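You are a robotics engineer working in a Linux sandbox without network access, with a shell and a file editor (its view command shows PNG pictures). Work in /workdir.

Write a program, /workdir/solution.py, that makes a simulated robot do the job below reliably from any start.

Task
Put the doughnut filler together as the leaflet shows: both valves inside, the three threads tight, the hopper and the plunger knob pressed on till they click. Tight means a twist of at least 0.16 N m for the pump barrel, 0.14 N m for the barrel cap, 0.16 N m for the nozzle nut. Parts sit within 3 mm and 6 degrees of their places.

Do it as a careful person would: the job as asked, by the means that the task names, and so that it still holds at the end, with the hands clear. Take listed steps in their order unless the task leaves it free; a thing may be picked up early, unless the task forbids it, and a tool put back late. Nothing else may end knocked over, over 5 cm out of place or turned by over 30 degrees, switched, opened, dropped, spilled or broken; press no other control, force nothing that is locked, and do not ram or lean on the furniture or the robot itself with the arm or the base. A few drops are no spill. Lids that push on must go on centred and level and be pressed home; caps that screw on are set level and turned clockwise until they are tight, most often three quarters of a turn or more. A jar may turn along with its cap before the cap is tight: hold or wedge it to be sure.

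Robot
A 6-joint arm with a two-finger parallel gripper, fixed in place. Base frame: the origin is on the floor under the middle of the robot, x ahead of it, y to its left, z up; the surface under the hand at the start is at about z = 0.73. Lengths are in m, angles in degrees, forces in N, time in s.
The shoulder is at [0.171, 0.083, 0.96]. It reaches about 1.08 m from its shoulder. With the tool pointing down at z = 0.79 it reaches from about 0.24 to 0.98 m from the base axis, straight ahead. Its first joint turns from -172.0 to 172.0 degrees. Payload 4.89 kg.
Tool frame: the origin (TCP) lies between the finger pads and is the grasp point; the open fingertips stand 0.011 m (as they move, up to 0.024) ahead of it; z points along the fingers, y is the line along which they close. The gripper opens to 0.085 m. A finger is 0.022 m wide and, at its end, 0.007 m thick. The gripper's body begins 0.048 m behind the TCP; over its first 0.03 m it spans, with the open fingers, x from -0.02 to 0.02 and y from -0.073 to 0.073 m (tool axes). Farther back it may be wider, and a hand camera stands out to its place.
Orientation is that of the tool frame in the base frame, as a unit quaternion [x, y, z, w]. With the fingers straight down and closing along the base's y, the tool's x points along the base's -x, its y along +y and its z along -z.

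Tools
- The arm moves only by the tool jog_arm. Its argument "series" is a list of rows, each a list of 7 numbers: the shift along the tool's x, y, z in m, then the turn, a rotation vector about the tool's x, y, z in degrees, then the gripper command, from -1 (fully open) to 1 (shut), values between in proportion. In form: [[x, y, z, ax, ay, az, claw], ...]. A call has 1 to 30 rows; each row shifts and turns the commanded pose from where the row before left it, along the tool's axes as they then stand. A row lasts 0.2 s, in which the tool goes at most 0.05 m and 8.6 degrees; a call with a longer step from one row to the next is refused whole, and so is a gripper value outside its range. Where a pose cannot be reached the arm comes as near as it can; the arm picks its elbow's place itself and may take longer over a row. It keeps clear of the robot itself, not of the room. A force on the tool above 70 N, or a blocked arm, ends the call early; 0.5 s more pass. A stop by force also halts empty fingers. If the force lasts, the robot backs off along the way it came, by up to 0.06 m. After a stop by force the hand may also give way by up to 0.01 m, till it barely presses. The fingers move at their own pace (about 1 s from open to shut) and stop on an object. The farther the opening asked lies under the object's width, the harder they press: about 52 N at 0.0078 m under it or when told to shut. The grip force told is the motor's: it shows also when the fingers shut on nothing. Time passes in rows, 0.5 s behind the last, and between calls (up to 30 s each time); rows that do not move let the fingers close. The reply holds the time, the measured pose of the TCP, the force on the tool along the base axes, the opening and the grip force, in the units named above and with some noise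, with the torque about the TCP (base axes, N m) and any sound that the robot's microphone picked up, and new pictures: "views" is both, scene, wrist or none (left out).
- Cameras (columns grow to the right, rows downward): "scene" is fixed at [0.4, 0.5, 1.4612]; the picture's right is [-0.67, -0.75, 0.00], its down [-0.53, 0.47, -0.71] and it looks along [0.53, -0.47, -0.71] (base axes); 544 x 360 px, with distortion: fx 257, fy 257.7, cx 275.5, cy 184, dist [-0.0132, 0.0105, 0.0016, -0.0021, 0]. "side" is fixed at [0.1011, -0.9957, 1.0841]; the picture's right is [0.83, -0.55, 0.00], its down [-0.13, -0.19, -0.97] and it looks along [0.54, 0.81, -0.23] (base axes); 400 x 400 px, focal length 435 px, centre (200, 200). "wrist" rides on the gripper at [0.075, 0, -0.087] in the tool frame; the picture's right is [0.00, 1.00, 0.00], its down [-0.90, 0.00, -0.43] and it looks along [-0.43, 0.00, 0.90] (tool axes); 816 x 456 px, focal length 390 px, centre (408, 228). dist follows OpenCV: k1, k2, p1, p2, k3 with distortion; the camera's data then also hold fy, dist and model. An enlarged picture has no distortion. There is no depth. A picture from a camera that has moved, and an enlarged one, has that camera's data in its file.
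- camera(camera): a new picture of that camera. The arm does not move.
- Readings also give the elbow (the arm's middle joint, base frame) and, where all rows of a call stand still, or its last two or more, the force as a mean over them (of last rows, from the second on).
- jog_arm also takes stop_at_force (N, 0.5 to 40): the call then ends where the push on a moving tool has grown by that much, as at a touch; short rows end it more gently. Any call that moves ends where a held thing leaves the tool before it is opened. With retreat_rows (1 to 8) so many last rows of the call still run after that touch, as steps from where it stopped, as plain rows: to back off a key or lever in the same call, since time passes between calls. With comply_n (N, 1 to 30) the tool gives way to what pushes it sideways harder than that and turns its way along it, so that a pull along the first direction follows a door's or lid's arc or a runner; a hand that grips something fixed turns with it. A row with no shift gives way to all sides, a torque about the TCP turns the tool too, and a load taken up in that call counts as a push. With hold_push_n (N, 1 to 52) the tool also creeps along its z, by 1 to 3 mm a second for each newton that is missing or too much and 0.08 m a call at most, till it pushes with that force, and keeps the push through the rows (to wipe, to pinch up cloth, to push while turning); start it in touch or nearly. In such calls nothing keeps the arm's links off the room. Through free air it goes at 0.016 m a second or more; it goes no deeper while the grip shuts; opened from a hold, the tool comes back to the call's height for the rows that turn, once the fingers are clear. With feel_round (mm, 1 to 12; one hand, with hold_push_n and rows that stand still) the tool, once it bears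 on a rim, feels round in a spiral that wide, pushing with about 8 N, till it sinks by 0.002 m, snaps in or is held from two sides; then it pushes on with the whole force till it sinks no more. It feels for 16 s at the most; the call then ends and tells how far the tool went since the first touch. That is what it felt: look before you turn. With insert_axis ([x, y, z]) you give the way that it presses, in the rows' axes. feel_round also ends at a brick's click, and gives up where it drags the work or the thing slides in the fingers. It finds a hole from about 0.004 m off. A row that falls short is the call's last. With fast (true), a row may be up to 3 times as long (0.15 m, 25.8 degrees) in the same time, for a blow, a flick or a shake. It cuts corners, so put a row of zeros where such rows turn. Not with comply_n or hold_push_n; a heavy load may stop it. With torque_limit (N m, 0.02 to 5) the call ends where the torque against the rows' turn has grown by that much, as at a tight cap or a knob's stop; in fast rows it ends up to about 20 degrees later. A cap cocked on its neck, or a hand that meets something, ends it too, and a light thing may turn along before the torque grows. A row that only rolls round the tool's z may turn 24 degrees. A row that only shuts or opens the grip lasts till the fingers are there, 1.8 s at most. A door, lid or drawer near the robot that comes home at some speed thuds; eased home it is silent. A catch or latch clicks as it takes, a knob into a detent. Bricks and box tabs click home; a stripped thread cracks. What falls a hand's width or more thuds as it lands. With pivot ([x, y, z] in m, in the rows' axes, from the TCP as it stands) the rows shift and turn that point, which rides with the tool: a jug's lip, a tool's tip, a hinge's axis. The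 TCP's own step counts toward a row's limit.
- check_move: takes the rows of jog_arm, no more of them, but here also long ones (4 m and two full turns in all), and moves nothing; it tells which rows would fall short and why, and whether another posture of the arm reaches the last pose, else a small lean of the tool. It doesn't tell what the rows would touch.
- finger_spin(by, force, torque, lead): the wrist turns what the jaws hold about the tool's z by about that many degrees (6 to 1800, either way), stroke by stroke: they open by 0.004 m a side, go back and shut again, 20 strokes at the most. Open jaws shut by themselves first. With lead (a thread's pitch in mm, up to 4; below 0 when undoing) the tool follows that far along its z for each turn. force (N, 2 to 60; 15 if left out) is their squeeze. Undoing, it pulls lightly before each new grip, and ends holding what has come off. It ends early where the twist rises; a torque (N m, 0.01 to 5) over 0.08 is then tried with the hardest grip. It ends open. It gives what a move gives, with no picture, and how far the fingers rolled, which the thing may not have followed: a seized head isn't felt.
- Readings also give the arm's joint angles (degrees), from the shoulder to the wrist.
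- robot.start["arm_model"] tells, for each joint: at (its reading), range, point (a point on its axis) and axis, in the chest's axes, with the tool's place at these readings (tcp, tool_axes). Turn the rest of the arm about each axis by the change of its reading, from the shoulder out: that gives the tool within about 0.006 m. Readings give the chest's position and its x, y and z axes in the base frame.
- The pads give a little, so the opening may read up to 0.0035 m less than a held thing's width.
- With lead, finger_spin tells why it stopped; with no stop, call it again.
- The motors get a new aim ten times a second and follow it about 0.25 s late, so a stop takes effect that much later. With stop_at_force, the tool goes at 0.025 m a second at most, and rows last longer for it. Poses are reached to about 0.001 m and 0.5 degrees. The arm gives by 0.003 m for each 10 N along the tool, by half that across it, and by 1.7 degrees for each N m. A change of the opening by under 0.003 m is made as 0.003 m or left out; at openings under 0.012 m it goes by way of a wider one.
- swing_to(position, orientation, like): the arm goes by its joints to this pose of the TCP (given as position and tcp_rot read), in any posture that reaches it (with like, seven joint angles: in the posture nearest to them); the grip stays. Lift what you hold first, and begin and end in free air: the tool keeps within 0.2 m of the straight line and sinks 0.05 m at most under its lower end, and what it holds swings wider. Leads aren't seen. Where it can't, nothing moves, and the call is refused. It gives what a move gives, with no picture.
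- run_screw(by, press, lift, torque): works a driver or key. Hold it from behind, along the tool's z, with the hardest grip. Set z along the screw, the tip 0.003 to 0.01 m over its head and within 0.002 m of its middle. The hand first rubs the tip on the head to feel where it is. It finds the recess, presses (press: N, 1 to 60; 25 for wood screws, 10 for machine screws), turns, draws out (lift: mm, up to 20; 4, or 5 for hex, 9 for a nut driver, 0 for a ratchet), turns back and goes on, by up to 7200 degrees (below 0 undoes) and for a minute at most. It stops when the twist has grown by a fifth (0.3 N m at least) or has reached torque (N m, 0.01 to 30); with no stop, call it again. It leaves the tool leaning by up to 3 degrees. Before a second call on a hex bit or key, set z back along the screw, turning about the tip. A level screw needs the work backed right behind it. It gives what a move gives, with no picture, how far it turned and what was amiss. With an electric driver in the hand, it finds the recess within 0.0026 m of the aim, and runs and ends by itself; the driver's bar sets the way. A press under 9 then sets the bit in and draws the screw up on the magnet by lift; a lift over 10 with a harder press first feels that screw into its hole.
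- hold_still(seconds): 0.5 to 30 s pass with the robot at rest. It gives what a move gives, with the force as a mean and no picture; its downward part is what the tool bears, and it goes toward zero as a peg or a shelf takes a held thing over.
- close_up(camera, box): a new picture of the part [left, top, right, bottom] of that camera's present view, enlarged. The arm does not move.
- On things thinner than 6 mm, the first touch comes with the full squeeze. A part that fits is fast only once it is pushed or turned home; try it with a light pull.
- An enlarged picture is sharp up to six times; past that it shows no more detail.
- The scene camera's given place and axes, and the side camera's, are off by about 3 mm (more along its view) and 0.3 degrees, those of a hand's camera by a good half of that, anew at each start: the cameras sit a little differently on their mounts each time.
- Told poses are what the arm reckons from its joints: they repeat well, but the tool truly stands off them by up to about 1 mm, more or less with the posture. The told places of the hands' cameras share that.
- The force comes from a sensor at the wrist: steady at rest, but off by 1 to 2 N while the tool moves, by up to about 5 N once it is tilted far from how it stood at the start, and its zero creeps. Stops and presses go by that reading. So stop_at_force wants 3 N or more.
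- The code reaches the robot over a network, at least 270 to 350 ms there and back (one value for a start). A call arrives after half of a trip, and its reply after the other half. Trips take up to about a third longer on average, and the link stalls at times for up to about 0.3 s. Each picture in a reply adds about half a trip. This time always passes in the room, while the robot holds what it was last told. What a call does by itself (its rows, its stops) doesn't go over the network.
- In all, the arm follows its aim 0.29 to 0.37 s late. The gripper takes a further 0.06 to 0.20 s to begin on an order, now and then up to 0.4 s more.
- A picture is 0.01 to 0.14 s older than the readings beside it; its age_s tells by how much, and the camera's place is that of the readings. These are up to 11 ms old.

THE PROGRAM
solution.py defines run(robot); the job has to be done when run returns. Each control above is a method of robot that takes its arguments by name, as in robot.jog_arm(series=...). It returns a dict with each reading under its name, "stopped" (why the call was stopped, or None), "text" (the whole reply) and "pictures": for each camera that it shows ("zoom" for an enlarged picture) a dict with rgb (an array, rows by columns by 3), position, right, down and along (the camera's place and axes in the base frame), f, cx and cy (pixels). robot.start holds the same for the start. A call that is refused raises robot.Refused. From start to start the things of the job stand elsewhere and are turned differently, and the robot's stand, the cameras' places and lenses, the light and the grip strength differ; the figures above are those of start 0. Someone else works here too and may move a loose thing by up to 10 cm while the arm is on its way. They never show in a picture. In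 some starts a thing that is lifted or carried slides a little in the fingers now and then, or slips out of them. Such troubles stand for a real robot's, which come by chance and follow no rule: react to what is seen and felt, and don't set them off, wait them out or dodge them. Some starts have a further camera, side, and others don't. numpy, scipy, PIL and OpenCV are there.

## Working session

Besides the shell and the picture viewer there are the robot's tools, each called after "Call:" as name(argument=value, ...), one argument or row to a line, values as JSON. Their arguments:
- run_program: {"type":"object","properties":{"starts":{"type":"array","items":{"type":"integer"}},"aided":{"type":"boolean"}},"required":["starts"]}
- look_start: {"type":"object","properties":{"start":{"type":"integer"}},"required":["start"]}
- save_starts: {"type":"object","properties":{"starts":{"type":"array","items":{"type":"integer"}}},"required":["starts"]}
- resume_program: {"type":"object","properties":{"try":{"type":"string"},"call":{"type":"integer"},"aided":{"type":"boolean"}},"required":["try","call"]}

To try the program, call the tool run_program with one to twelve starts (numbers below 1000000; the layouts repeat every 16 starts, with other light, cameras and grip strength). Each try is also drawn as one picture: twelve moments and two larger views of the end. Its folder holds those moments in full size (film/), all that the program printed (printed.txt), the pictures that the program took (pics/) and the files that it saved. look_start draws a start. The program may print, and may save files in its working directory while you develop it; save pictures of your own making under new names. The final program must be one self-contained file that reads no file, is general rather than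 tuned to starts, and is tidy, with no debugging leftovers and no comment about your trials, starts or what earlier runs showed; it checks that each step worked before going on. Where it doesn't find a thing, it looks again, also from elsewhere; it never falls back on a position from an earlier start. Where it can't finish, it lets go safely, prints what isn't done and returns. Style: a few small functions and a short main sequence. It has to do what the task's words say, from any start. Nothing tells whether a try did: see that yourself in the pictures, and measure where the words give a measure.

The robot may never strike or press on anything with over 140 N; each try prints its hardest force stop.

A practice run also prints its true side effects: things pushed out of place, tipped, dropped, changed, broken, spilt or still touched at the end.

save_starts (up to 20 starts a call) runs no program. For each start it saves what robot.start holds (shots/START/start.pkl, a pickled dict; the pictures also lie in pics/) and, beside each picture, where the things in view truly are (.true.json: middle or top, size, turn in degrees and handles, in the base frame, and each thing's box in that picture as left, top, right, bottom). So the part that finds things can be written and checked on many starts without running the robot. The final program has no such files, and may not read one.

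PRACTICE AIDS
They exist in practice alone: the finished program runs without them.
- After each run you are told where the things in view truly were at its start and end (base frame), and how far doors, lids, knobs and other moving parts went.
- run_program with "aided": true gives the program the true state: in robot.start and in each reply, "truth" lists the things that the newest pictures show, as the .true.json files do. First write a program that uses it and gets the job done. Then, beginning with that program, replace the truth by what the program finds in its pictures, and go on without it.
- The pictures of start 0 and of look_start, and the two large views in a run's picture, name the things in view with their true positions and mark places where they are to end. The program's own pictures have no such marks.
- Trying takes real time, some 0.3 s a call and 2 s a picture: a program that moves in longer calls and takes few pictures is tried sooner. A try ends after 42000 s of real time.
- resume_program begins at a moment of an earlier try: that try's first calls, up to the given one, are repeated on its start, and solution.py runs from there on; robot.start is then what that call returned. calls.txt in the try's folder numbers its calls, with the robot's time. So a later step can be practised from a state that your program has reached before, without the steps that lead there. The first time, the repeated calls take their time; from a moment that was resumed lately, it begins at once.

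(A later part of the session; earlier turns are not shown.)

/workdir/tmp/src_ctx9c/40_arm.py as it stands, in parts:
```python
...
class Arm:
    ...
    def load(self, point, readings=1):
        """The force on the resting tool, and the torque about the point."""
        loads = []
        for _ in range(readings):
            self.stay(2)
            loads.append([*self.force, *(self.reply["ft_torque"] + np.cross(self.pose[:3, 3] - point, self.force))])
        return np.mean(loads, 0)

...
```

```bash
cd /workdir; python3 -c "
from PIL import Image
import glob,json
names=['1002_wrist','1006_wrist','1009_wrist','1013_zoom','1016_zoom','1020_zoom','1027_zoom','1030_zoom','1033_zoom']
W=600;H=336
out=Image.new('RGB',(W*3,H*3))
for k,n in enumerate(names):
    i=Image.open(f'runs/047_start193/pics/{n}.png').convert('RGB')
    j=json.load(open(f'runs/047_start193/pics/{n}.json'))
    print(n,i.size,{a:j[a] for a in j if a in('position','along','time','f')})
    i.thumbnail((W,H)); out.paste(i,((k%3)*W,(k//3)*H))
out.save('tmp/m193.png')
"; ls runs/047_start193 runs/047_start193/film
```

```text
1002_wrist (816, 456) {'position': [0.6557, -0.4457, 1.052], 'along': [-0.1414, -0.6301, -0.7635], 'f': 389.8}
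1006_wrist (816, 456) {'position': [0.4846, -0.551, 1.0516], 'along': [0.6331, -0.1527, -0.7589], 'f': 389.8}
1009_wrist (816, 456) {'position': [0.6082, -0.637, 1.0775], 'along': [0.1289, 0.4109, -0.9025], 'f': 389.8}
1013_zoom (816, 456) {'position': [0.7191, -0.5283, 0.8801], 'along': [-0.1816, -0.624, -0.7599], 'f': 602.4}
1016_zoom (816, 456) {'position': [0.6014, -0.6311, 0.8799], 'along': [0.6365, 0.0955, -0.7654], 'f': 602.4}
1020_zoom (816, 456) {'position': [0.6296, -0.5416, 0.8818], 'along': [0.3784, -0.4464, -0.8109], 'f': 622.4}
1027_zoom (816, 456) {'position': [0.6346, -0.5465, 0.8416], 'along': [0.3734, -0.4489, -0.8119], 'f': 582.7}
1030_zoom (816, 456) {'position': [0.6345, -0.5463, 0.8715], 'along': [0.3731, -0.4488, -0.812], 'f': 584.6}
1033_zoom (816, 456) {'position': [0.519, -0.0728, 1.0266], 'along': [0.5106, -0.2882, -0.81], 'f': 538.6}
runs/047_start193:
calls.txt
film
film.png
pics
printed.txt
solution.py

runs/047_start193/film:
00_0s.png
01_45s.png
02_130s.png
03_239s.png
04_465s.png
05_709s.png
06_977s.png
07_1203s.png
08_1644s.png
09_2020s.png
10_2645s.png
11_2817s.png
```

View /workdir/tmp/m193.png

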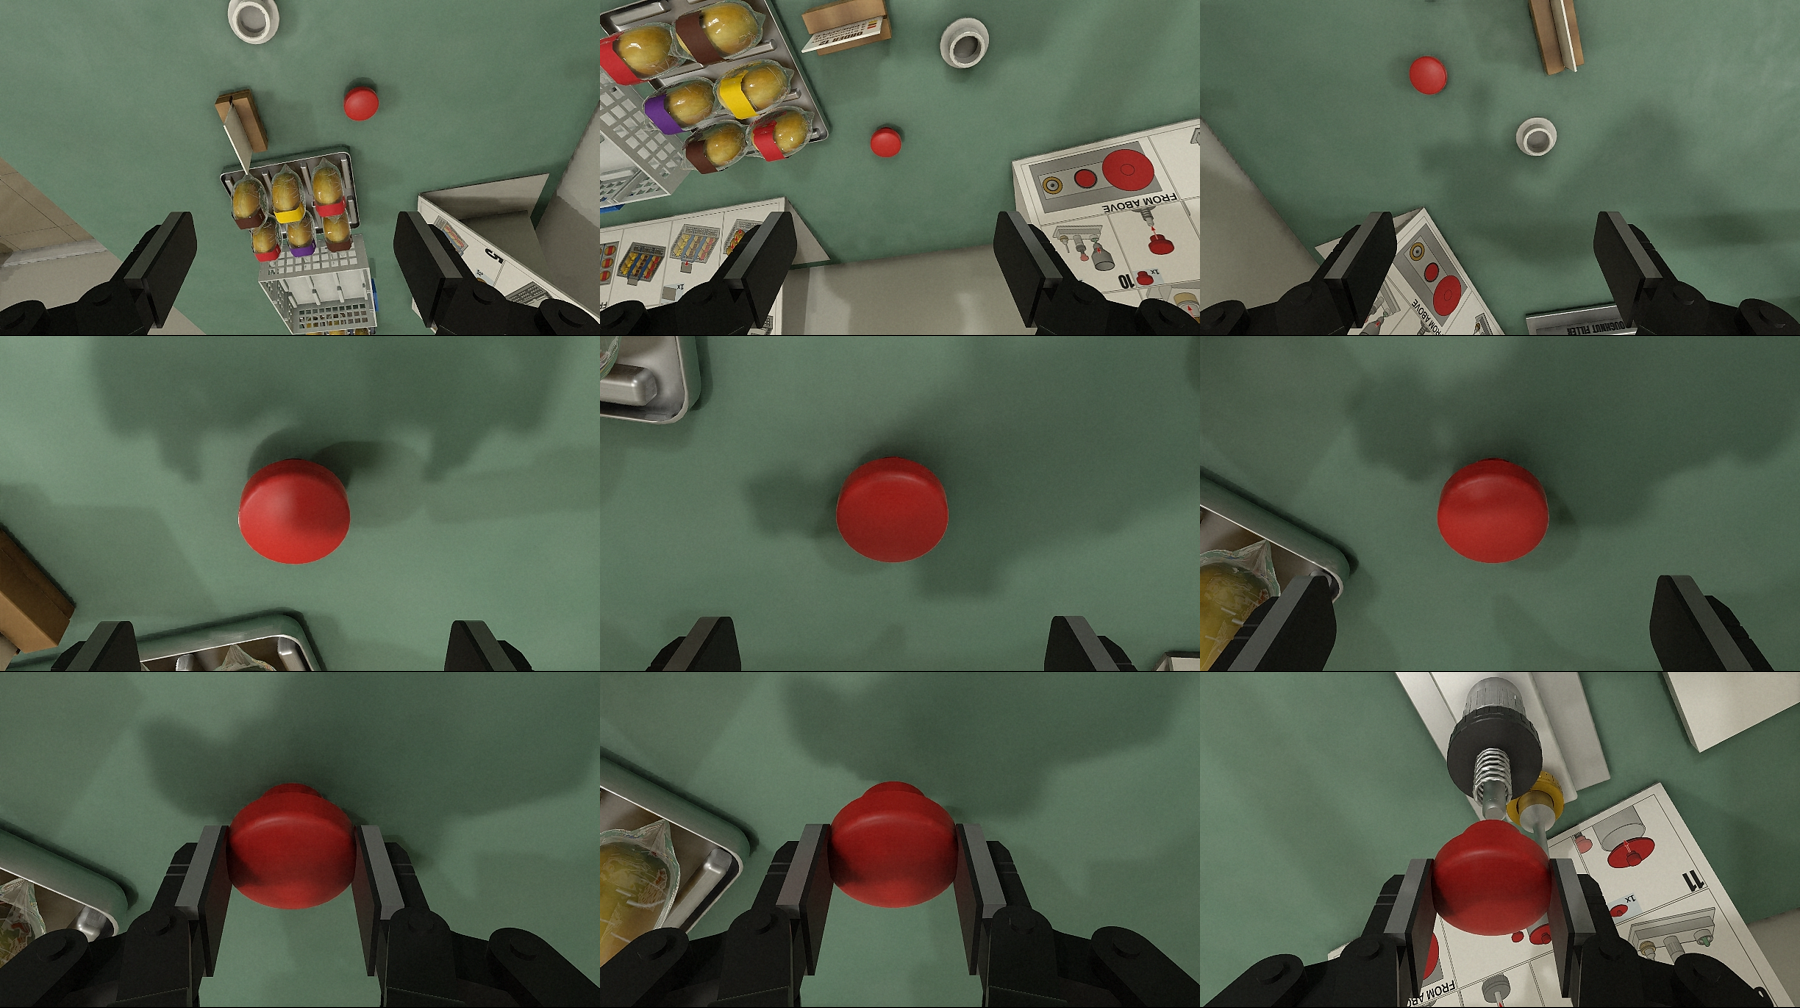

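```bash
cd /workdir; ls runs/047_start193/pics | grep png | sort -n | awk -F_ '$1>1033' | tr '\n' ' '; cat runs/047_start193/pics/1099_zoom.json; python3 -c "
from PIL import Image
import glob,json,os
names=sorted([os.path.basename(p)[:-4] for p in glob.glob('runs/047_start193/pics/*.png')],key=lambda n:int(n.split('_')[0]))
names=[n for n in names if int(n.split('_')[0])>1033][:16]
W=480;H=268
out=Image.new('RGB',(W*4,H*4))
for k,n in enumerate(names):
    i=Image.open(f'runs/047_start193/pics/{n}.png').convert('RGB')
    j=json.load(open(f'runs/047_start193/pics/{n}.json'))
    print(n,i.size,{a:j[a] for a in j if a in('position','along','time','f')})
    i.thumbnail((W,H)); out.paste(i,((k%4)*W,(k//4)*H))
out.save('tmp/m193.png')
"
```

```text
1055_zoom.png 1058_zoom.png 1062_zoom.png 1065_zoom.png 1069_zoom.png 1078_zoom.png 1081_zoom.png 1085_zoom.png 1089_zoom.png 1096_zoom.png 1099_zoom.png 1103_wrist.png 1106_wrist.png 1109_wrist.png 1112_wrist.png 1116_zoom.png 1119_zoom.png 1123_wrist.png 1126_wrist.png 1130_wrist.png 1134_zoom.png 1137_zoom.png 1141_zoom.png 1144_zoom.png 1148_wrist.png 1151_wrist.png 1154_wrist.png 1161_wrist.png 1164_wrist.png 1167_wrist.png 1170_wrist.png 1174_zoom.png 1177_zoom.png 1181_wrist.png 1184_wrist.png 1187_wrist.png 1192_zoom.png 1195_zoom.png 1199_zoom.png 1202_zoom.png 1206_wrist.png 1209_wrist.png 1212_wrist.png 1217_zoom.png 1220_zoom.png 1224_zoom.png 1227_zoom.png 1230_wrist.png 1233_wrist.png 1236_wrist.png 1239_wrist.png 1242_wrist.png 1245_wrist.png 1248_wrist.png 1251_wrist.png 1254_wrist.png 1257_wrist.png 1260_wrist.png 1263_wrist.png 1266_wrist.png 1269_wrist.png 1272_wrist.png 1275_wrist.png 1278_wrist.png 1281_wrist.png 1288_zoom.png 1291_zoom.png 1295_wrist.png 1298_wrist.png 1301_wrist.png 1305_zoom.png 1308_zoom.png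 1313_zoom.png 1316_zoom.png {"position": [0.47, -0.1425, 1.0489], "right": [-0.6362, 0.7715, -0.0], "down": [0.6969, 0.5747, 0.4291], "along": [0.331, 0.273, -0.9033], "f": 433.3, "cx": 410.2, "cy": 253.5, "age_s": 0.11}1055_zoom (816, 456) {'position': [0.5721, -0.0694, 1.0522], 'along': [0.2141, -0.3712, -0.9035], 'f': 601.2}
1058_zoom (816, 456) {'position': [0.5817, -0.1699, 1.0527], 'along': [0.145, 0.4049, -0.9028], 'f': 604.5}
1062_zoom (816, 456) {'position': [0.6523, 0.1978, 0.9782], 'along': [0.1903, -0.3902, -0.9008], 'f': 434.6}
1065_zoom (816, 456) {'position': [0.6554, 0.097, 0.9785], 'along': [0.1706, 0.396, -0.9022], 'f': 434.6}
1069_zoom (816, 456) {'position': [0.5853, 0.2727, 0.9695], 'along': [0.118, -0.3121, -0.9427], 'f': 512.2}
1078_zoom (816, 456) {'position': [0.6083, 0.2073, 0.8992], 'along': [0.1153, -0.3127, -0.9428], 'f': 389.8}
1081_zoom (816, 456) {'position': [0.6086, 0.2067, 0.929], 'along': [0.1135, -0.3094, -0.9441], 'f': 389.8}
1085_zoom (816, 456) {'position': [0.4447, 0.0056, 0.9757], 'along': [0.7233, -0.6076, -0.3281], 'f': 389.8}
1089_zoom (816, 456) {'position': [0.4464, -0.2084, 0.8968], 'along': [0.7308, -0.5713, -0.3736], 'f': 389.8}
1096_zoom (816, 456) {'position': [0.5141, -0.0536, 1.0487], 'along': [-0.0041, -0.4287, -0.9035], 'f': 433.5}
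1099_zoom (816, 456) {'position': [0.47, -0.1425, 1.0489], 'along': [0.331, 0.273, -0.9033], 'f': 433.3}
1103_wrist (816, 456) {'position': [0.6387, -0.0919, 1.0767], 'along': [-0.3887, -0.1883, -0.902], 'f': 389.8}
1106_wrist (816, 456) {'position': [0.5688, -0.0653, 1.0777], 'along': [0.1471, -0.4021, -0.9036], 'f': 389.8}
1109_wrist (816, 456) {'position': [0.5372, -0.1359, 1.0778], 'along': [0.4017, 0.1488, -0.9036], 'f': 389.8}
1112_wrist (816, 456) {'position': [0.6021, -0.1696, 1.0776], 'along': [-0.1087, 0.4137, -0.9039], 'f': 389.8}
1116_zoom (816, 456) {'position': [0.6823, -0.2546, 0.9913], 'along': [-0.1074, -0.4189, -0.9016], 'f': 389.8}
```

View /workdir/tmp/m193.png

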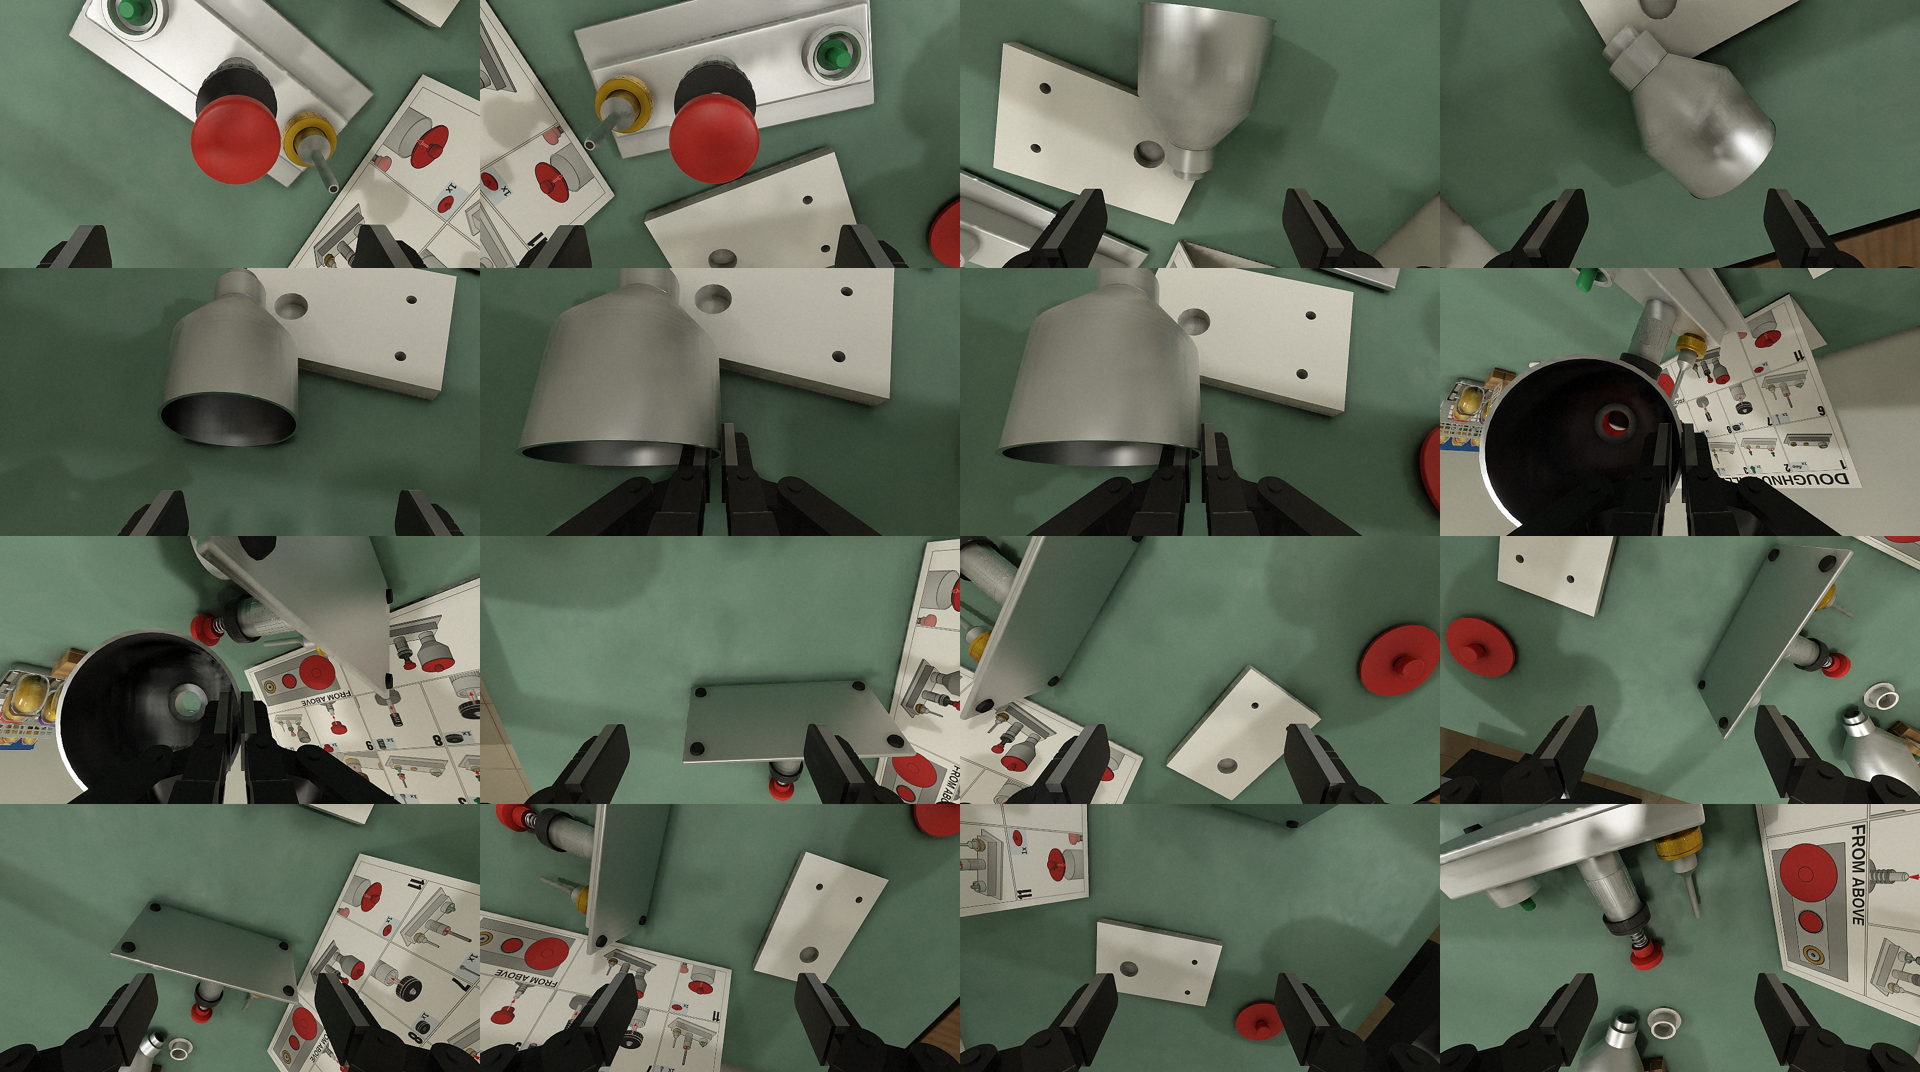

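```bash
cd /workdir; python3 -c "
from PIL import Image
names=['1078_zoom','1081_zoom','1085_zoom','1089_zoom']
W=816;H=456
out=Image.new('RGB',(W*2,H*2))
for k,n in enumerate(names):
    i=Image.open(f'runs/047_start193/pics/{n}.png').convert('RGB')
    out.paste(i,((k%2)*W,(k//2)*H))
out.save('tmp/m193.png')
"; cat runs/047_start193/pics/1085_zoom.json; echo; cat runs/047_start193/pics/1081_zoom.json; cat src/10_parts.py
```

```text
{"position": [0.4447, 0.0056, 0.9757], "right": [0.6505, 0.759, 0.0287], "down": [0.2317, -0.2342, 0.9442], "along": [0.7233, -0.6076, -0.3281], "f": 389.8, "cx": 408.0, "cy": 228.0, "age_s": 0.093}
{"position": [0.6086, 0.2067, 0.929], "right": [-0.9426, -0.334, -0.0038], "down": [-0.3141, 0.8904, -0.3296], "along": [0.1135, -0.3094, -0.9441], "f": 389.8, "cx": 408.0, "cy": 228.0, "age_s": 0.102}

# ---------------------------------------------------------------- the things on the bench

HOPPER_PORT, BOSS, NOZZLE_PORT = -88, 0, 72
SEAT = [(5.5, 49), (4.6, 48.1), (4.6, 40)]

SOLIDS = {
    "base": [Box((-131.3, 107.3), (-59.2, 59.2), (0, 10)), Box((-118, 94.2), (-29.1, 29.1), (10, 40)),
             Lathe([(21, 40), (21, 60.6), (17, 61), (15.4, 59.4), (15.4, 49)] + SEAT, HOPPER_PORT),
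             Lathe([(0, 40), (13, 40), (13, 48.7), (11.7, 50), (0, 50)], BOSS),
             Lathe([(15.9, 40), (15.9, 54.7), (12.7, 55), (11.9, 54.2), (11.9, 49)] + SEAT, NOZZLE_PORT)],
    "valve": [Lathe([(0, 0), (3.1, 0), (3.9, 0.9), (3.9, 8.3), (10.9, 8.3), (10.9, 11.4), (5.9, 11.4), (5.9, 33.5),
                     (4.4, 36), (0, 36)])],
    "nozzle": [Lathe([(10, 0), (15.5, 0), (15.5, 2.7), (12.2, 2.7), (12.2, 23), (3.8, 31.8), (3.8, 80), (2.6, 84),
                      (0, 84), (0, 30), (10, 21)])],
    "nut": [Lathe([(16.6, 0), (20.9, 0), (20.9, 15.3), (20.4, 16), (13.4, 16), (12.7, 14.7), (12.7, 12.4),
                   (16.6, 12.4)])],
    "barrel": [Lathe([(15, 0), (19, 0), (19, 20), (19.5, 20), (19.5, 50), (19, 50), (19, 75), (15, 75), (13.8, 73.8),
                      (13.8, 1.2)])],
    "piston": [Lathe([(0, 0), (12.7, 0), (12.7, 13.4), (4.9, 13.4), (4.9, 113.4), (3.7, 115), (0, 115)])],
    "cap": [Lathe([(19.4, 0), (24, 0), (24, 15.4), (23.5, 16), (6.4, 16), (5.4, 14.5), (5.4, 12), (19.4, 12)])],
    "spring": [Lathe([(6.1, 0), (8.4, 0), (8.4, 30), (6.1, 30)])],
    "knob": [Lathe([(5, 0), (12, 0), (12, 15.1), (19.8, 15.1), (19.8, 24.3), (18.3, 26.3), (0, 29), (0, 12), (5, 12)])],
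    "hopper": [Lathe([(11.8, 0), (15, 0), (15, 11.7), (21, 11.7), (21, 32.7), (47, 71.4), (47, 130.2), (47.7, 131),
                      (45.3, 131), (45.3, 72.4), (18.5, 33.1), (11.8, 33.1)])],
    "lid": [Lathe([(0, 0), (42, 0), (42, 6.5), (49, 6.5), (49, 9.7), (8.2, 12), (8.2, 19.3), (12.6, 19.3), (12.6, 33),
                   (0, 34)])],
    "holder": [Lathe([(0, 0), (26, 0), (26, 4), (18, 4), (18, 22), (14.5, 22), (14.5, 4), (0, 4)])],
    "board": [Box((-65, 65), (-100, 100), (0, 18))],
    "pump": [Lathe([(0, 40), (24, 40), (24, 182), (0, 182)], BOSS),
             Lathe([(0, 40), (5, 40), (5, 139), (0, 139)], NOZZLE_PORT)],
    "ribs": [Lathe([(0, 20), (19.4, 20)]), Lathe([(0, 50), (19.4, 50)])],
    "leaflet": [Box((-1, 1), (-210, 210), (0, 300))],
}


class Thing:
    def __init__(self, kind, pose, solids=None):
        self.kind, self.pose, self.solids = kind, pose, solids or SOLIDS[kind]

    @property
    def axis(self):
        return self.pose[:3, 2]

    @property
    def upright(self):
        return self.axis[2] > 0.97

    @property
    def top(self):
        return self.skin(0.01)[:, 2].max()

    @property
    def middle(self):
        skin = self.solids[0].skin(0.05)
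        middle = (skin.min(0) + skin.max(0)) / 2
        return apply(self.pose, middle * UP if isinstance(self.solids[0], Lathe) else middle)

    @property
    def size(self):
        return np.ptp(self.solids[0].skin(0.05), axis=0).max()

    def at(self, height, x=0):
        """The point on the axis so many mm above the foot."""
        return apply(self.pose, np.array([x, 0, height]) * MM)

    def hides(self, points, eye):
        points, eye = apply(inverse(self.pose), points), apply(inverse(self.pose), eye)
        return np.any([solid.hides(points, eye) for solid in self.solids], 0)

    def skin(self, gap):
        return apply(self.pose, np.vstack([solid.skin(gap) for solid in self.solids]))

    def edges(self, eye):
        eye = apply(inverse(self.pose), eye)
        points, tangents = map(np.vstack, zip(*[edge for solid in self.solids for edge in solid.edges(eye)]))
        return apply(self.pose, points), tangents @ self.pose[:3, :3].T
```

View /workdir/tmp/m193.png

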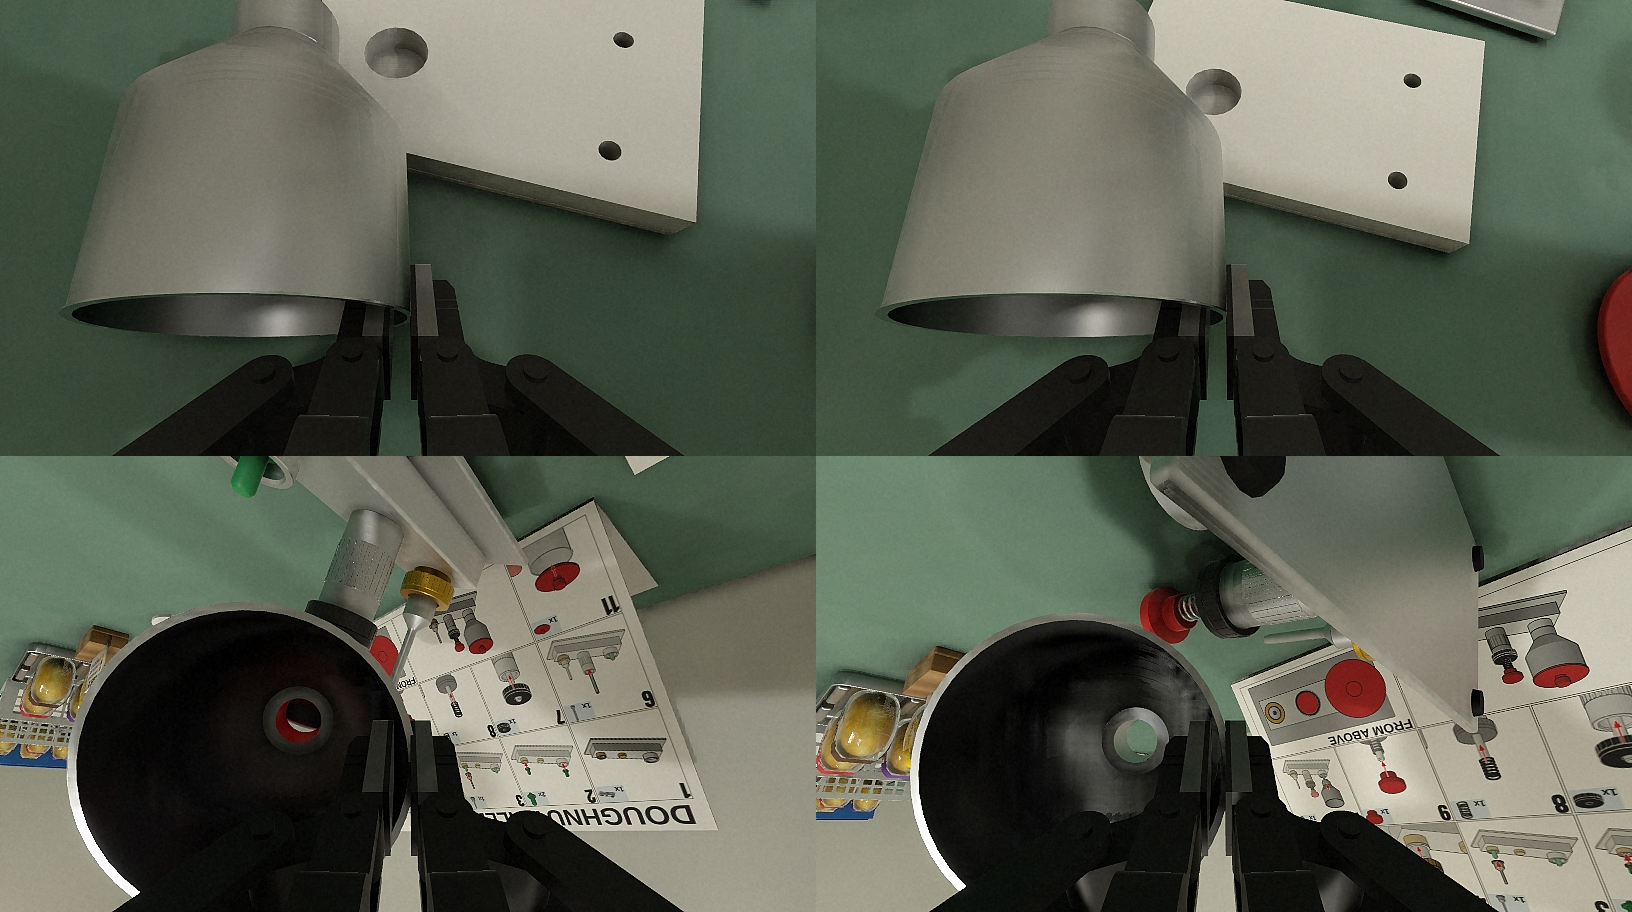

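```bash
cd /workdir; cat src/20_vision.py; cat dev/off.py; grep -l "has shifted" runs/*/printed.txt | xargs grep -c "has shifted"
```

```text
# ---------------------------------------------------------------- fitting a thing's edges to pictures

def camera_pose(picture):
    axes = np.column_stack([picture["right"], picture["down"], picture["along"]])
    return frame(picture["position"], Rotation.from_matrix(axes).as_rotvec(degrees=True))


class View:
    """A picture without distortion, with the camera's pose and the hand that hides part of it."""

    def __init__(self, picture, pose, hand=()):
        self.rgb, self.pose, self.hand = picture["rgb"], pose, hand
        f, cx, cy = picture["f"], picture["cx"] - 0.5, picture["cy"] - 0.5
        self.lens = np.array([[f, 0, cx], [0, f, cy], [0, 0, 1]])

    @property
    def eye(self):
        return self.pose[:3, 3]

    @property
    def projection(self):
        return self.lens @ inverse(self.pose)[:3]

    def pixels(self, points):
        p = apply(self.projection, points)
        return np.float32(p[..., :2] / np.maximum(p[..., 2:], 1e-3))

    def pixel_size(self, point):
        return np.linalg.norm(point - self.eye) / self.lens[0, 0]

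    def shows(self, points):
        uv = self.pixels(points)
        return ((uv > 3) & (uv < np.array(self.rgb.shape[1::-1]) - 4)).all(-1)

    def cover(self, things, grow):
        """Mask of the pixels that these things take up."""
        mask = np.zeros(self.rgb.shape[:2], np.uint8)
        for thing in things:
            for solid in thing.solids:
                points = apply(thing.pose, solid.skin(0.01))
                ahead = points[(points - self.eye) @ self.pose[:3, 2] > 0.02]
                if len(ahead):
                    cv2.fillConvexPoly(mask, cv2.convexHull(np.int32(self.pixels(ahead))), 1)
        return cv2.dilate(mask, np.ones((2 * grow + 1,) * 2)) > 0

    @lru_cache(16)
    def slopes(self, blur):
        """The products of the picture's gradients, in units of its grain."""
        tone = cv2.GaussianBlur(np.sqrt(np.float32(self.rgb) + 4), (0, 0), blur)
        dy, dx = np.gradient(tone, axis=(0, 1))
        tensor = np.dstack([cv2.transform(term, np.ones((1, 3))) for term in (dx * dx, dx * dy, dy * dy)])
        return tensor / np.float32(np.percentile(tensor[..., 0] + tensor[..., 2], 35) * 10 + (0.06 / blur) ** 2)

    def edge_strength(self, points, tangents, spots, blur):
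        """How clearly edges run at spots[i] the way the edge at points[i] does."""
        tx, ty = unit(self.pixels(points + tangents * MM) - self.pixels(points)).T[..., None]
        slopes = cv2.remap(self.slopes(max(1, round(blur))), self.pixels(spots), None, cv2.INTER_CUBIC)
        xx, xy, yy = slopes.transpose(2, 0, 1)
        along = xx * tx * tx + 2 * xy * tx * ty + yy * ty * ty
        return np.maximum(xx + yy - 5 * along, 0)


def visible_edges(view, thing, others):
    points, tangents = thing.edges(view.eye)
    keep = view.shows(points) & (points[:, 2] > BENCH - 3 * MM)
    for other in [thing, *view.hand[:1], *others]:
        if np.linalg.norm(other.middle - thing.middle) < 0.3:
            keep[keep] = ~other.hides(points[keep], view.eye)
    return points[keep], tangents[keep]


def edge_gaps(view, thing, others, reach):
    """Visible edge points, their normals, the gaps to the edges in the picture, and weights."""
    points, tangents = visible_edges(view, thing, others)
    if len(points) < 10:
        return np.zeros((0, 3)), np.zeros((0, 3)), np.zeros(0), np.zeros(0)
    normals = unit(np.cross(tangents, view.eye - points))
    pixel = view.pixel_size(points.mean(0))
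    steps = np.linspace(-1, 1, 61) * max(2 * reach, 3 * pixel)
    spots = points[:, None] + normals[:, None] * steps[:, None]
    strength = view.edge_strength(points, tangents, spots, reach / pixel / 6)
    clarity = strength / (1 + strength)
    peaks = (strength >= np.roll(strength, 1, 1)) & (strength > np.roll(strength, -1, 1))
    peaks[:, [0, -1]] = False
    best = np.argmax(peaks * clarity * np.exp(-2 * (steps / steps[-1]) ** 2), 1)
    return points, normals, steps[best], (peaks * clarity)[np.arange(len(best)), best]


def robust_solve(jacobian, gaps, weights, scale, prior, so_far):
    """The change that best closes the gaps, where a total change of prior's size is to be expected."""
    change = np.zeros(len(prior))
    for _ in range(6):
        w = weights / (1 + ((gaps - jacobian @ change) / scale) ** 2) / scale ** 2 / 4
        stiffness = jacobian.T * w @ jacobian + np.diag(prior ** -2.0)
        change = np.linalg.solve(stiffness, jacobian.T @ (w * gaps) - so_far / prior ** 2)
    return change


def motion_rows(points, normals, axes):
    """How far a shift (m) and a turn (degrees) in these axes carry the points along their normals."""
    points, normals = apply(inverse(axes), points), normals @ axes[:3, :3]
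    return np.hstack([normals, np.radians(np.cross(points, normals))])


def moved(pose, axes, change):
    return axes @ frame(change[:3], change[3:6]) @ inverse(axes) @ pose


def fit(thing, views, others, axes, play, reaches=(1.5, 0.8, 0.4, 0.3)):
    """Moves the thing onto its edges, by about play (mm, degrees) in the axes; tells the share that match."""
    prior, total = np.array(play) * [MM, MM, MM, 1, 1, 1], np.zeros(6)
    pixel = min(view.pixel_size(thing.at(0)) for view in views)
    for reach in reaches:
        edges = [edge_gaps(view, thing, others, reach * MM) for view in views]
        points, normals, gaps, weights = map(np.concatenate, zip(*edges))
        if len(points) == 0:
            return 0.0
        jacobian = motion_rows(points, normals, axes)
        change = robust_solve(jacobian, gaps, weights, max(reach * MM, pixel) / 2, prior, total)
        thing.pose, total = moved(thing.pose, axes, change), total + change
    misses = (gaps - jacobian @ change) / max(0.5 * MM, pixel)
    return weights @ np.exp(-misses ** 2) / (len(gaps) + 15 * len(views))


def right_way_round(barrel, views):
    """The barrel's pose, turned end for end if its ribs, which lie nearer to its foot, say so."""
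    poses = [barrel.pose, barrel.pose @ about(UP * barrel.size / 2, (180, 0, 0))]
    play = (0.2, 0.2, 0.7, 0.01, 0.01, 0.01)
    return max(poses, key=lambda pose: fit(Thing("ribs", pose), views, [barrel], pose, play, (0.8, 0.4)))


def calibrate(base, views, camera):
    """Fits the base, and the camera's seat on the hand, to views from several sides; gives the seat's correction."""
    prior = np.array([5 * MM, 5 * MM, 1e-6, 1e-3, 1e-3, 3, 2 * MM, 2 * MM, 2.5 * MM, 0.2, 0.2, 0.2])
    mount, total, lens = np.eye(4), np.zeros(12), frame(camera[:3, 3])
    for reach in np.geomspace(10, 0.3, 16):
        ports, rows = Thing("base", base.pose, base.solids[2:]), []
        for view in views:
            points, normals, gaps, weights = edge_gaps(view, base if reach > 1 else ports, [], reach * MM)
            rows.append(np.column_stack([motion_rows(points, normals, base.pose),
                                         -motion_rows(points, normals, view.hand[0].pose @ lens), gaps, weights]))
        rows = np.vstack(rows)
        change = robust_solve(rows[:, :12], rows[:, 12], rows[:, 13], reach * MM / 2, prior, total)
        base.pose, mount, total = moved(base.pose, base.pose, change), moved(mount, lens, change[6:]), total + change
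        for view in views:
            view.pose = moved(view.pose, view.hand[0].pose @ lens, change[6:])
    return mount
import sys,glob,json,os
exec(''.join(open(f).read() for f in sorted(glob.glob('/workdir/src/[0-5]*.py')))+open('/workdir/dev/hook.py').read())
CAMERA = frame((0.075, 0, -0.0874), (-20.0, -20.0, 88.38))
def pic_view(f,gap=85):
    p=json.load(open(f[:-4]+'.json')); p['rgb']=cv2.imread(f)[...,::-1].copy(); C=camera_pose(p)
    return View(p,C,[Thing('hand',C@inverse(CAMERA),hand_solids(gap))])
def draw(view,things,scale=1,crop=None):
    im=cv2.resize(view.rgb[...,::-1],None,fx=scale,fy=scale,interpolation=cv2.INTER_CUBIC)
    for t in things:
        P,_=visible_edges(view,t,[o for o in things if o is not t])
        for u in (view.pixels(P)+0.5)*scale-0.5: cv2.circle(im,(int(u[0]*16),int(u[1]*16)),12,(255,0,255),-1,cv2.LINE_AA,4)
    if crop is not None:
        c=np.int32(view.pixels(crop[0])*scale); h=crop[1]
        im=cv2.copyMakeBorder(im,h,h,h,h,0)[max(c[1],0):c[1]+2*h,max(c[0],0):c[0]+2*h]
    return im
sys.path.insert(0,'/workdir/dev'); from montage import montage
def timed_pics(run):
    ts=[float(l.split()[1]) for l in open(f'runs/{run}/calls.txt') if l.split()[-1] in('camera','close_up')]
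    fs=sorted([f for f in glob.glob(f'runs/{run}/pics/*.png') if not os.path.basename(f).startswith('000_')],key=lambda f:int(os.path.basename(f).split('_')[0]))
    assert len(ts)==len(fs),(len(ts),len(fs)); return list(zip(ts,fs))
def run_view(f,S,gap=85):
    p=json.load(open(f[:-4]+'.json')); p['rgb']=cv2.imread(f)[...,::-1].copy(); H=camera_pose(p)@inverse(S['camera'])
    return View(p,H@S['mount']@S['camera'],[Thing('hand',H,hand_solids(gap))])
def run_state(run,n=None):
    fs=sorted(glob.glob(f'runs/{run}/state*.pkl'),key=lambda f:int(f.split('state')[1][:-4]))
    return pickle.load(open(fs[-1] if n is None else fs[n],'rb'))
runs/042_start176/printed.txt:1
runs/047_start193/printed.txt:1
```

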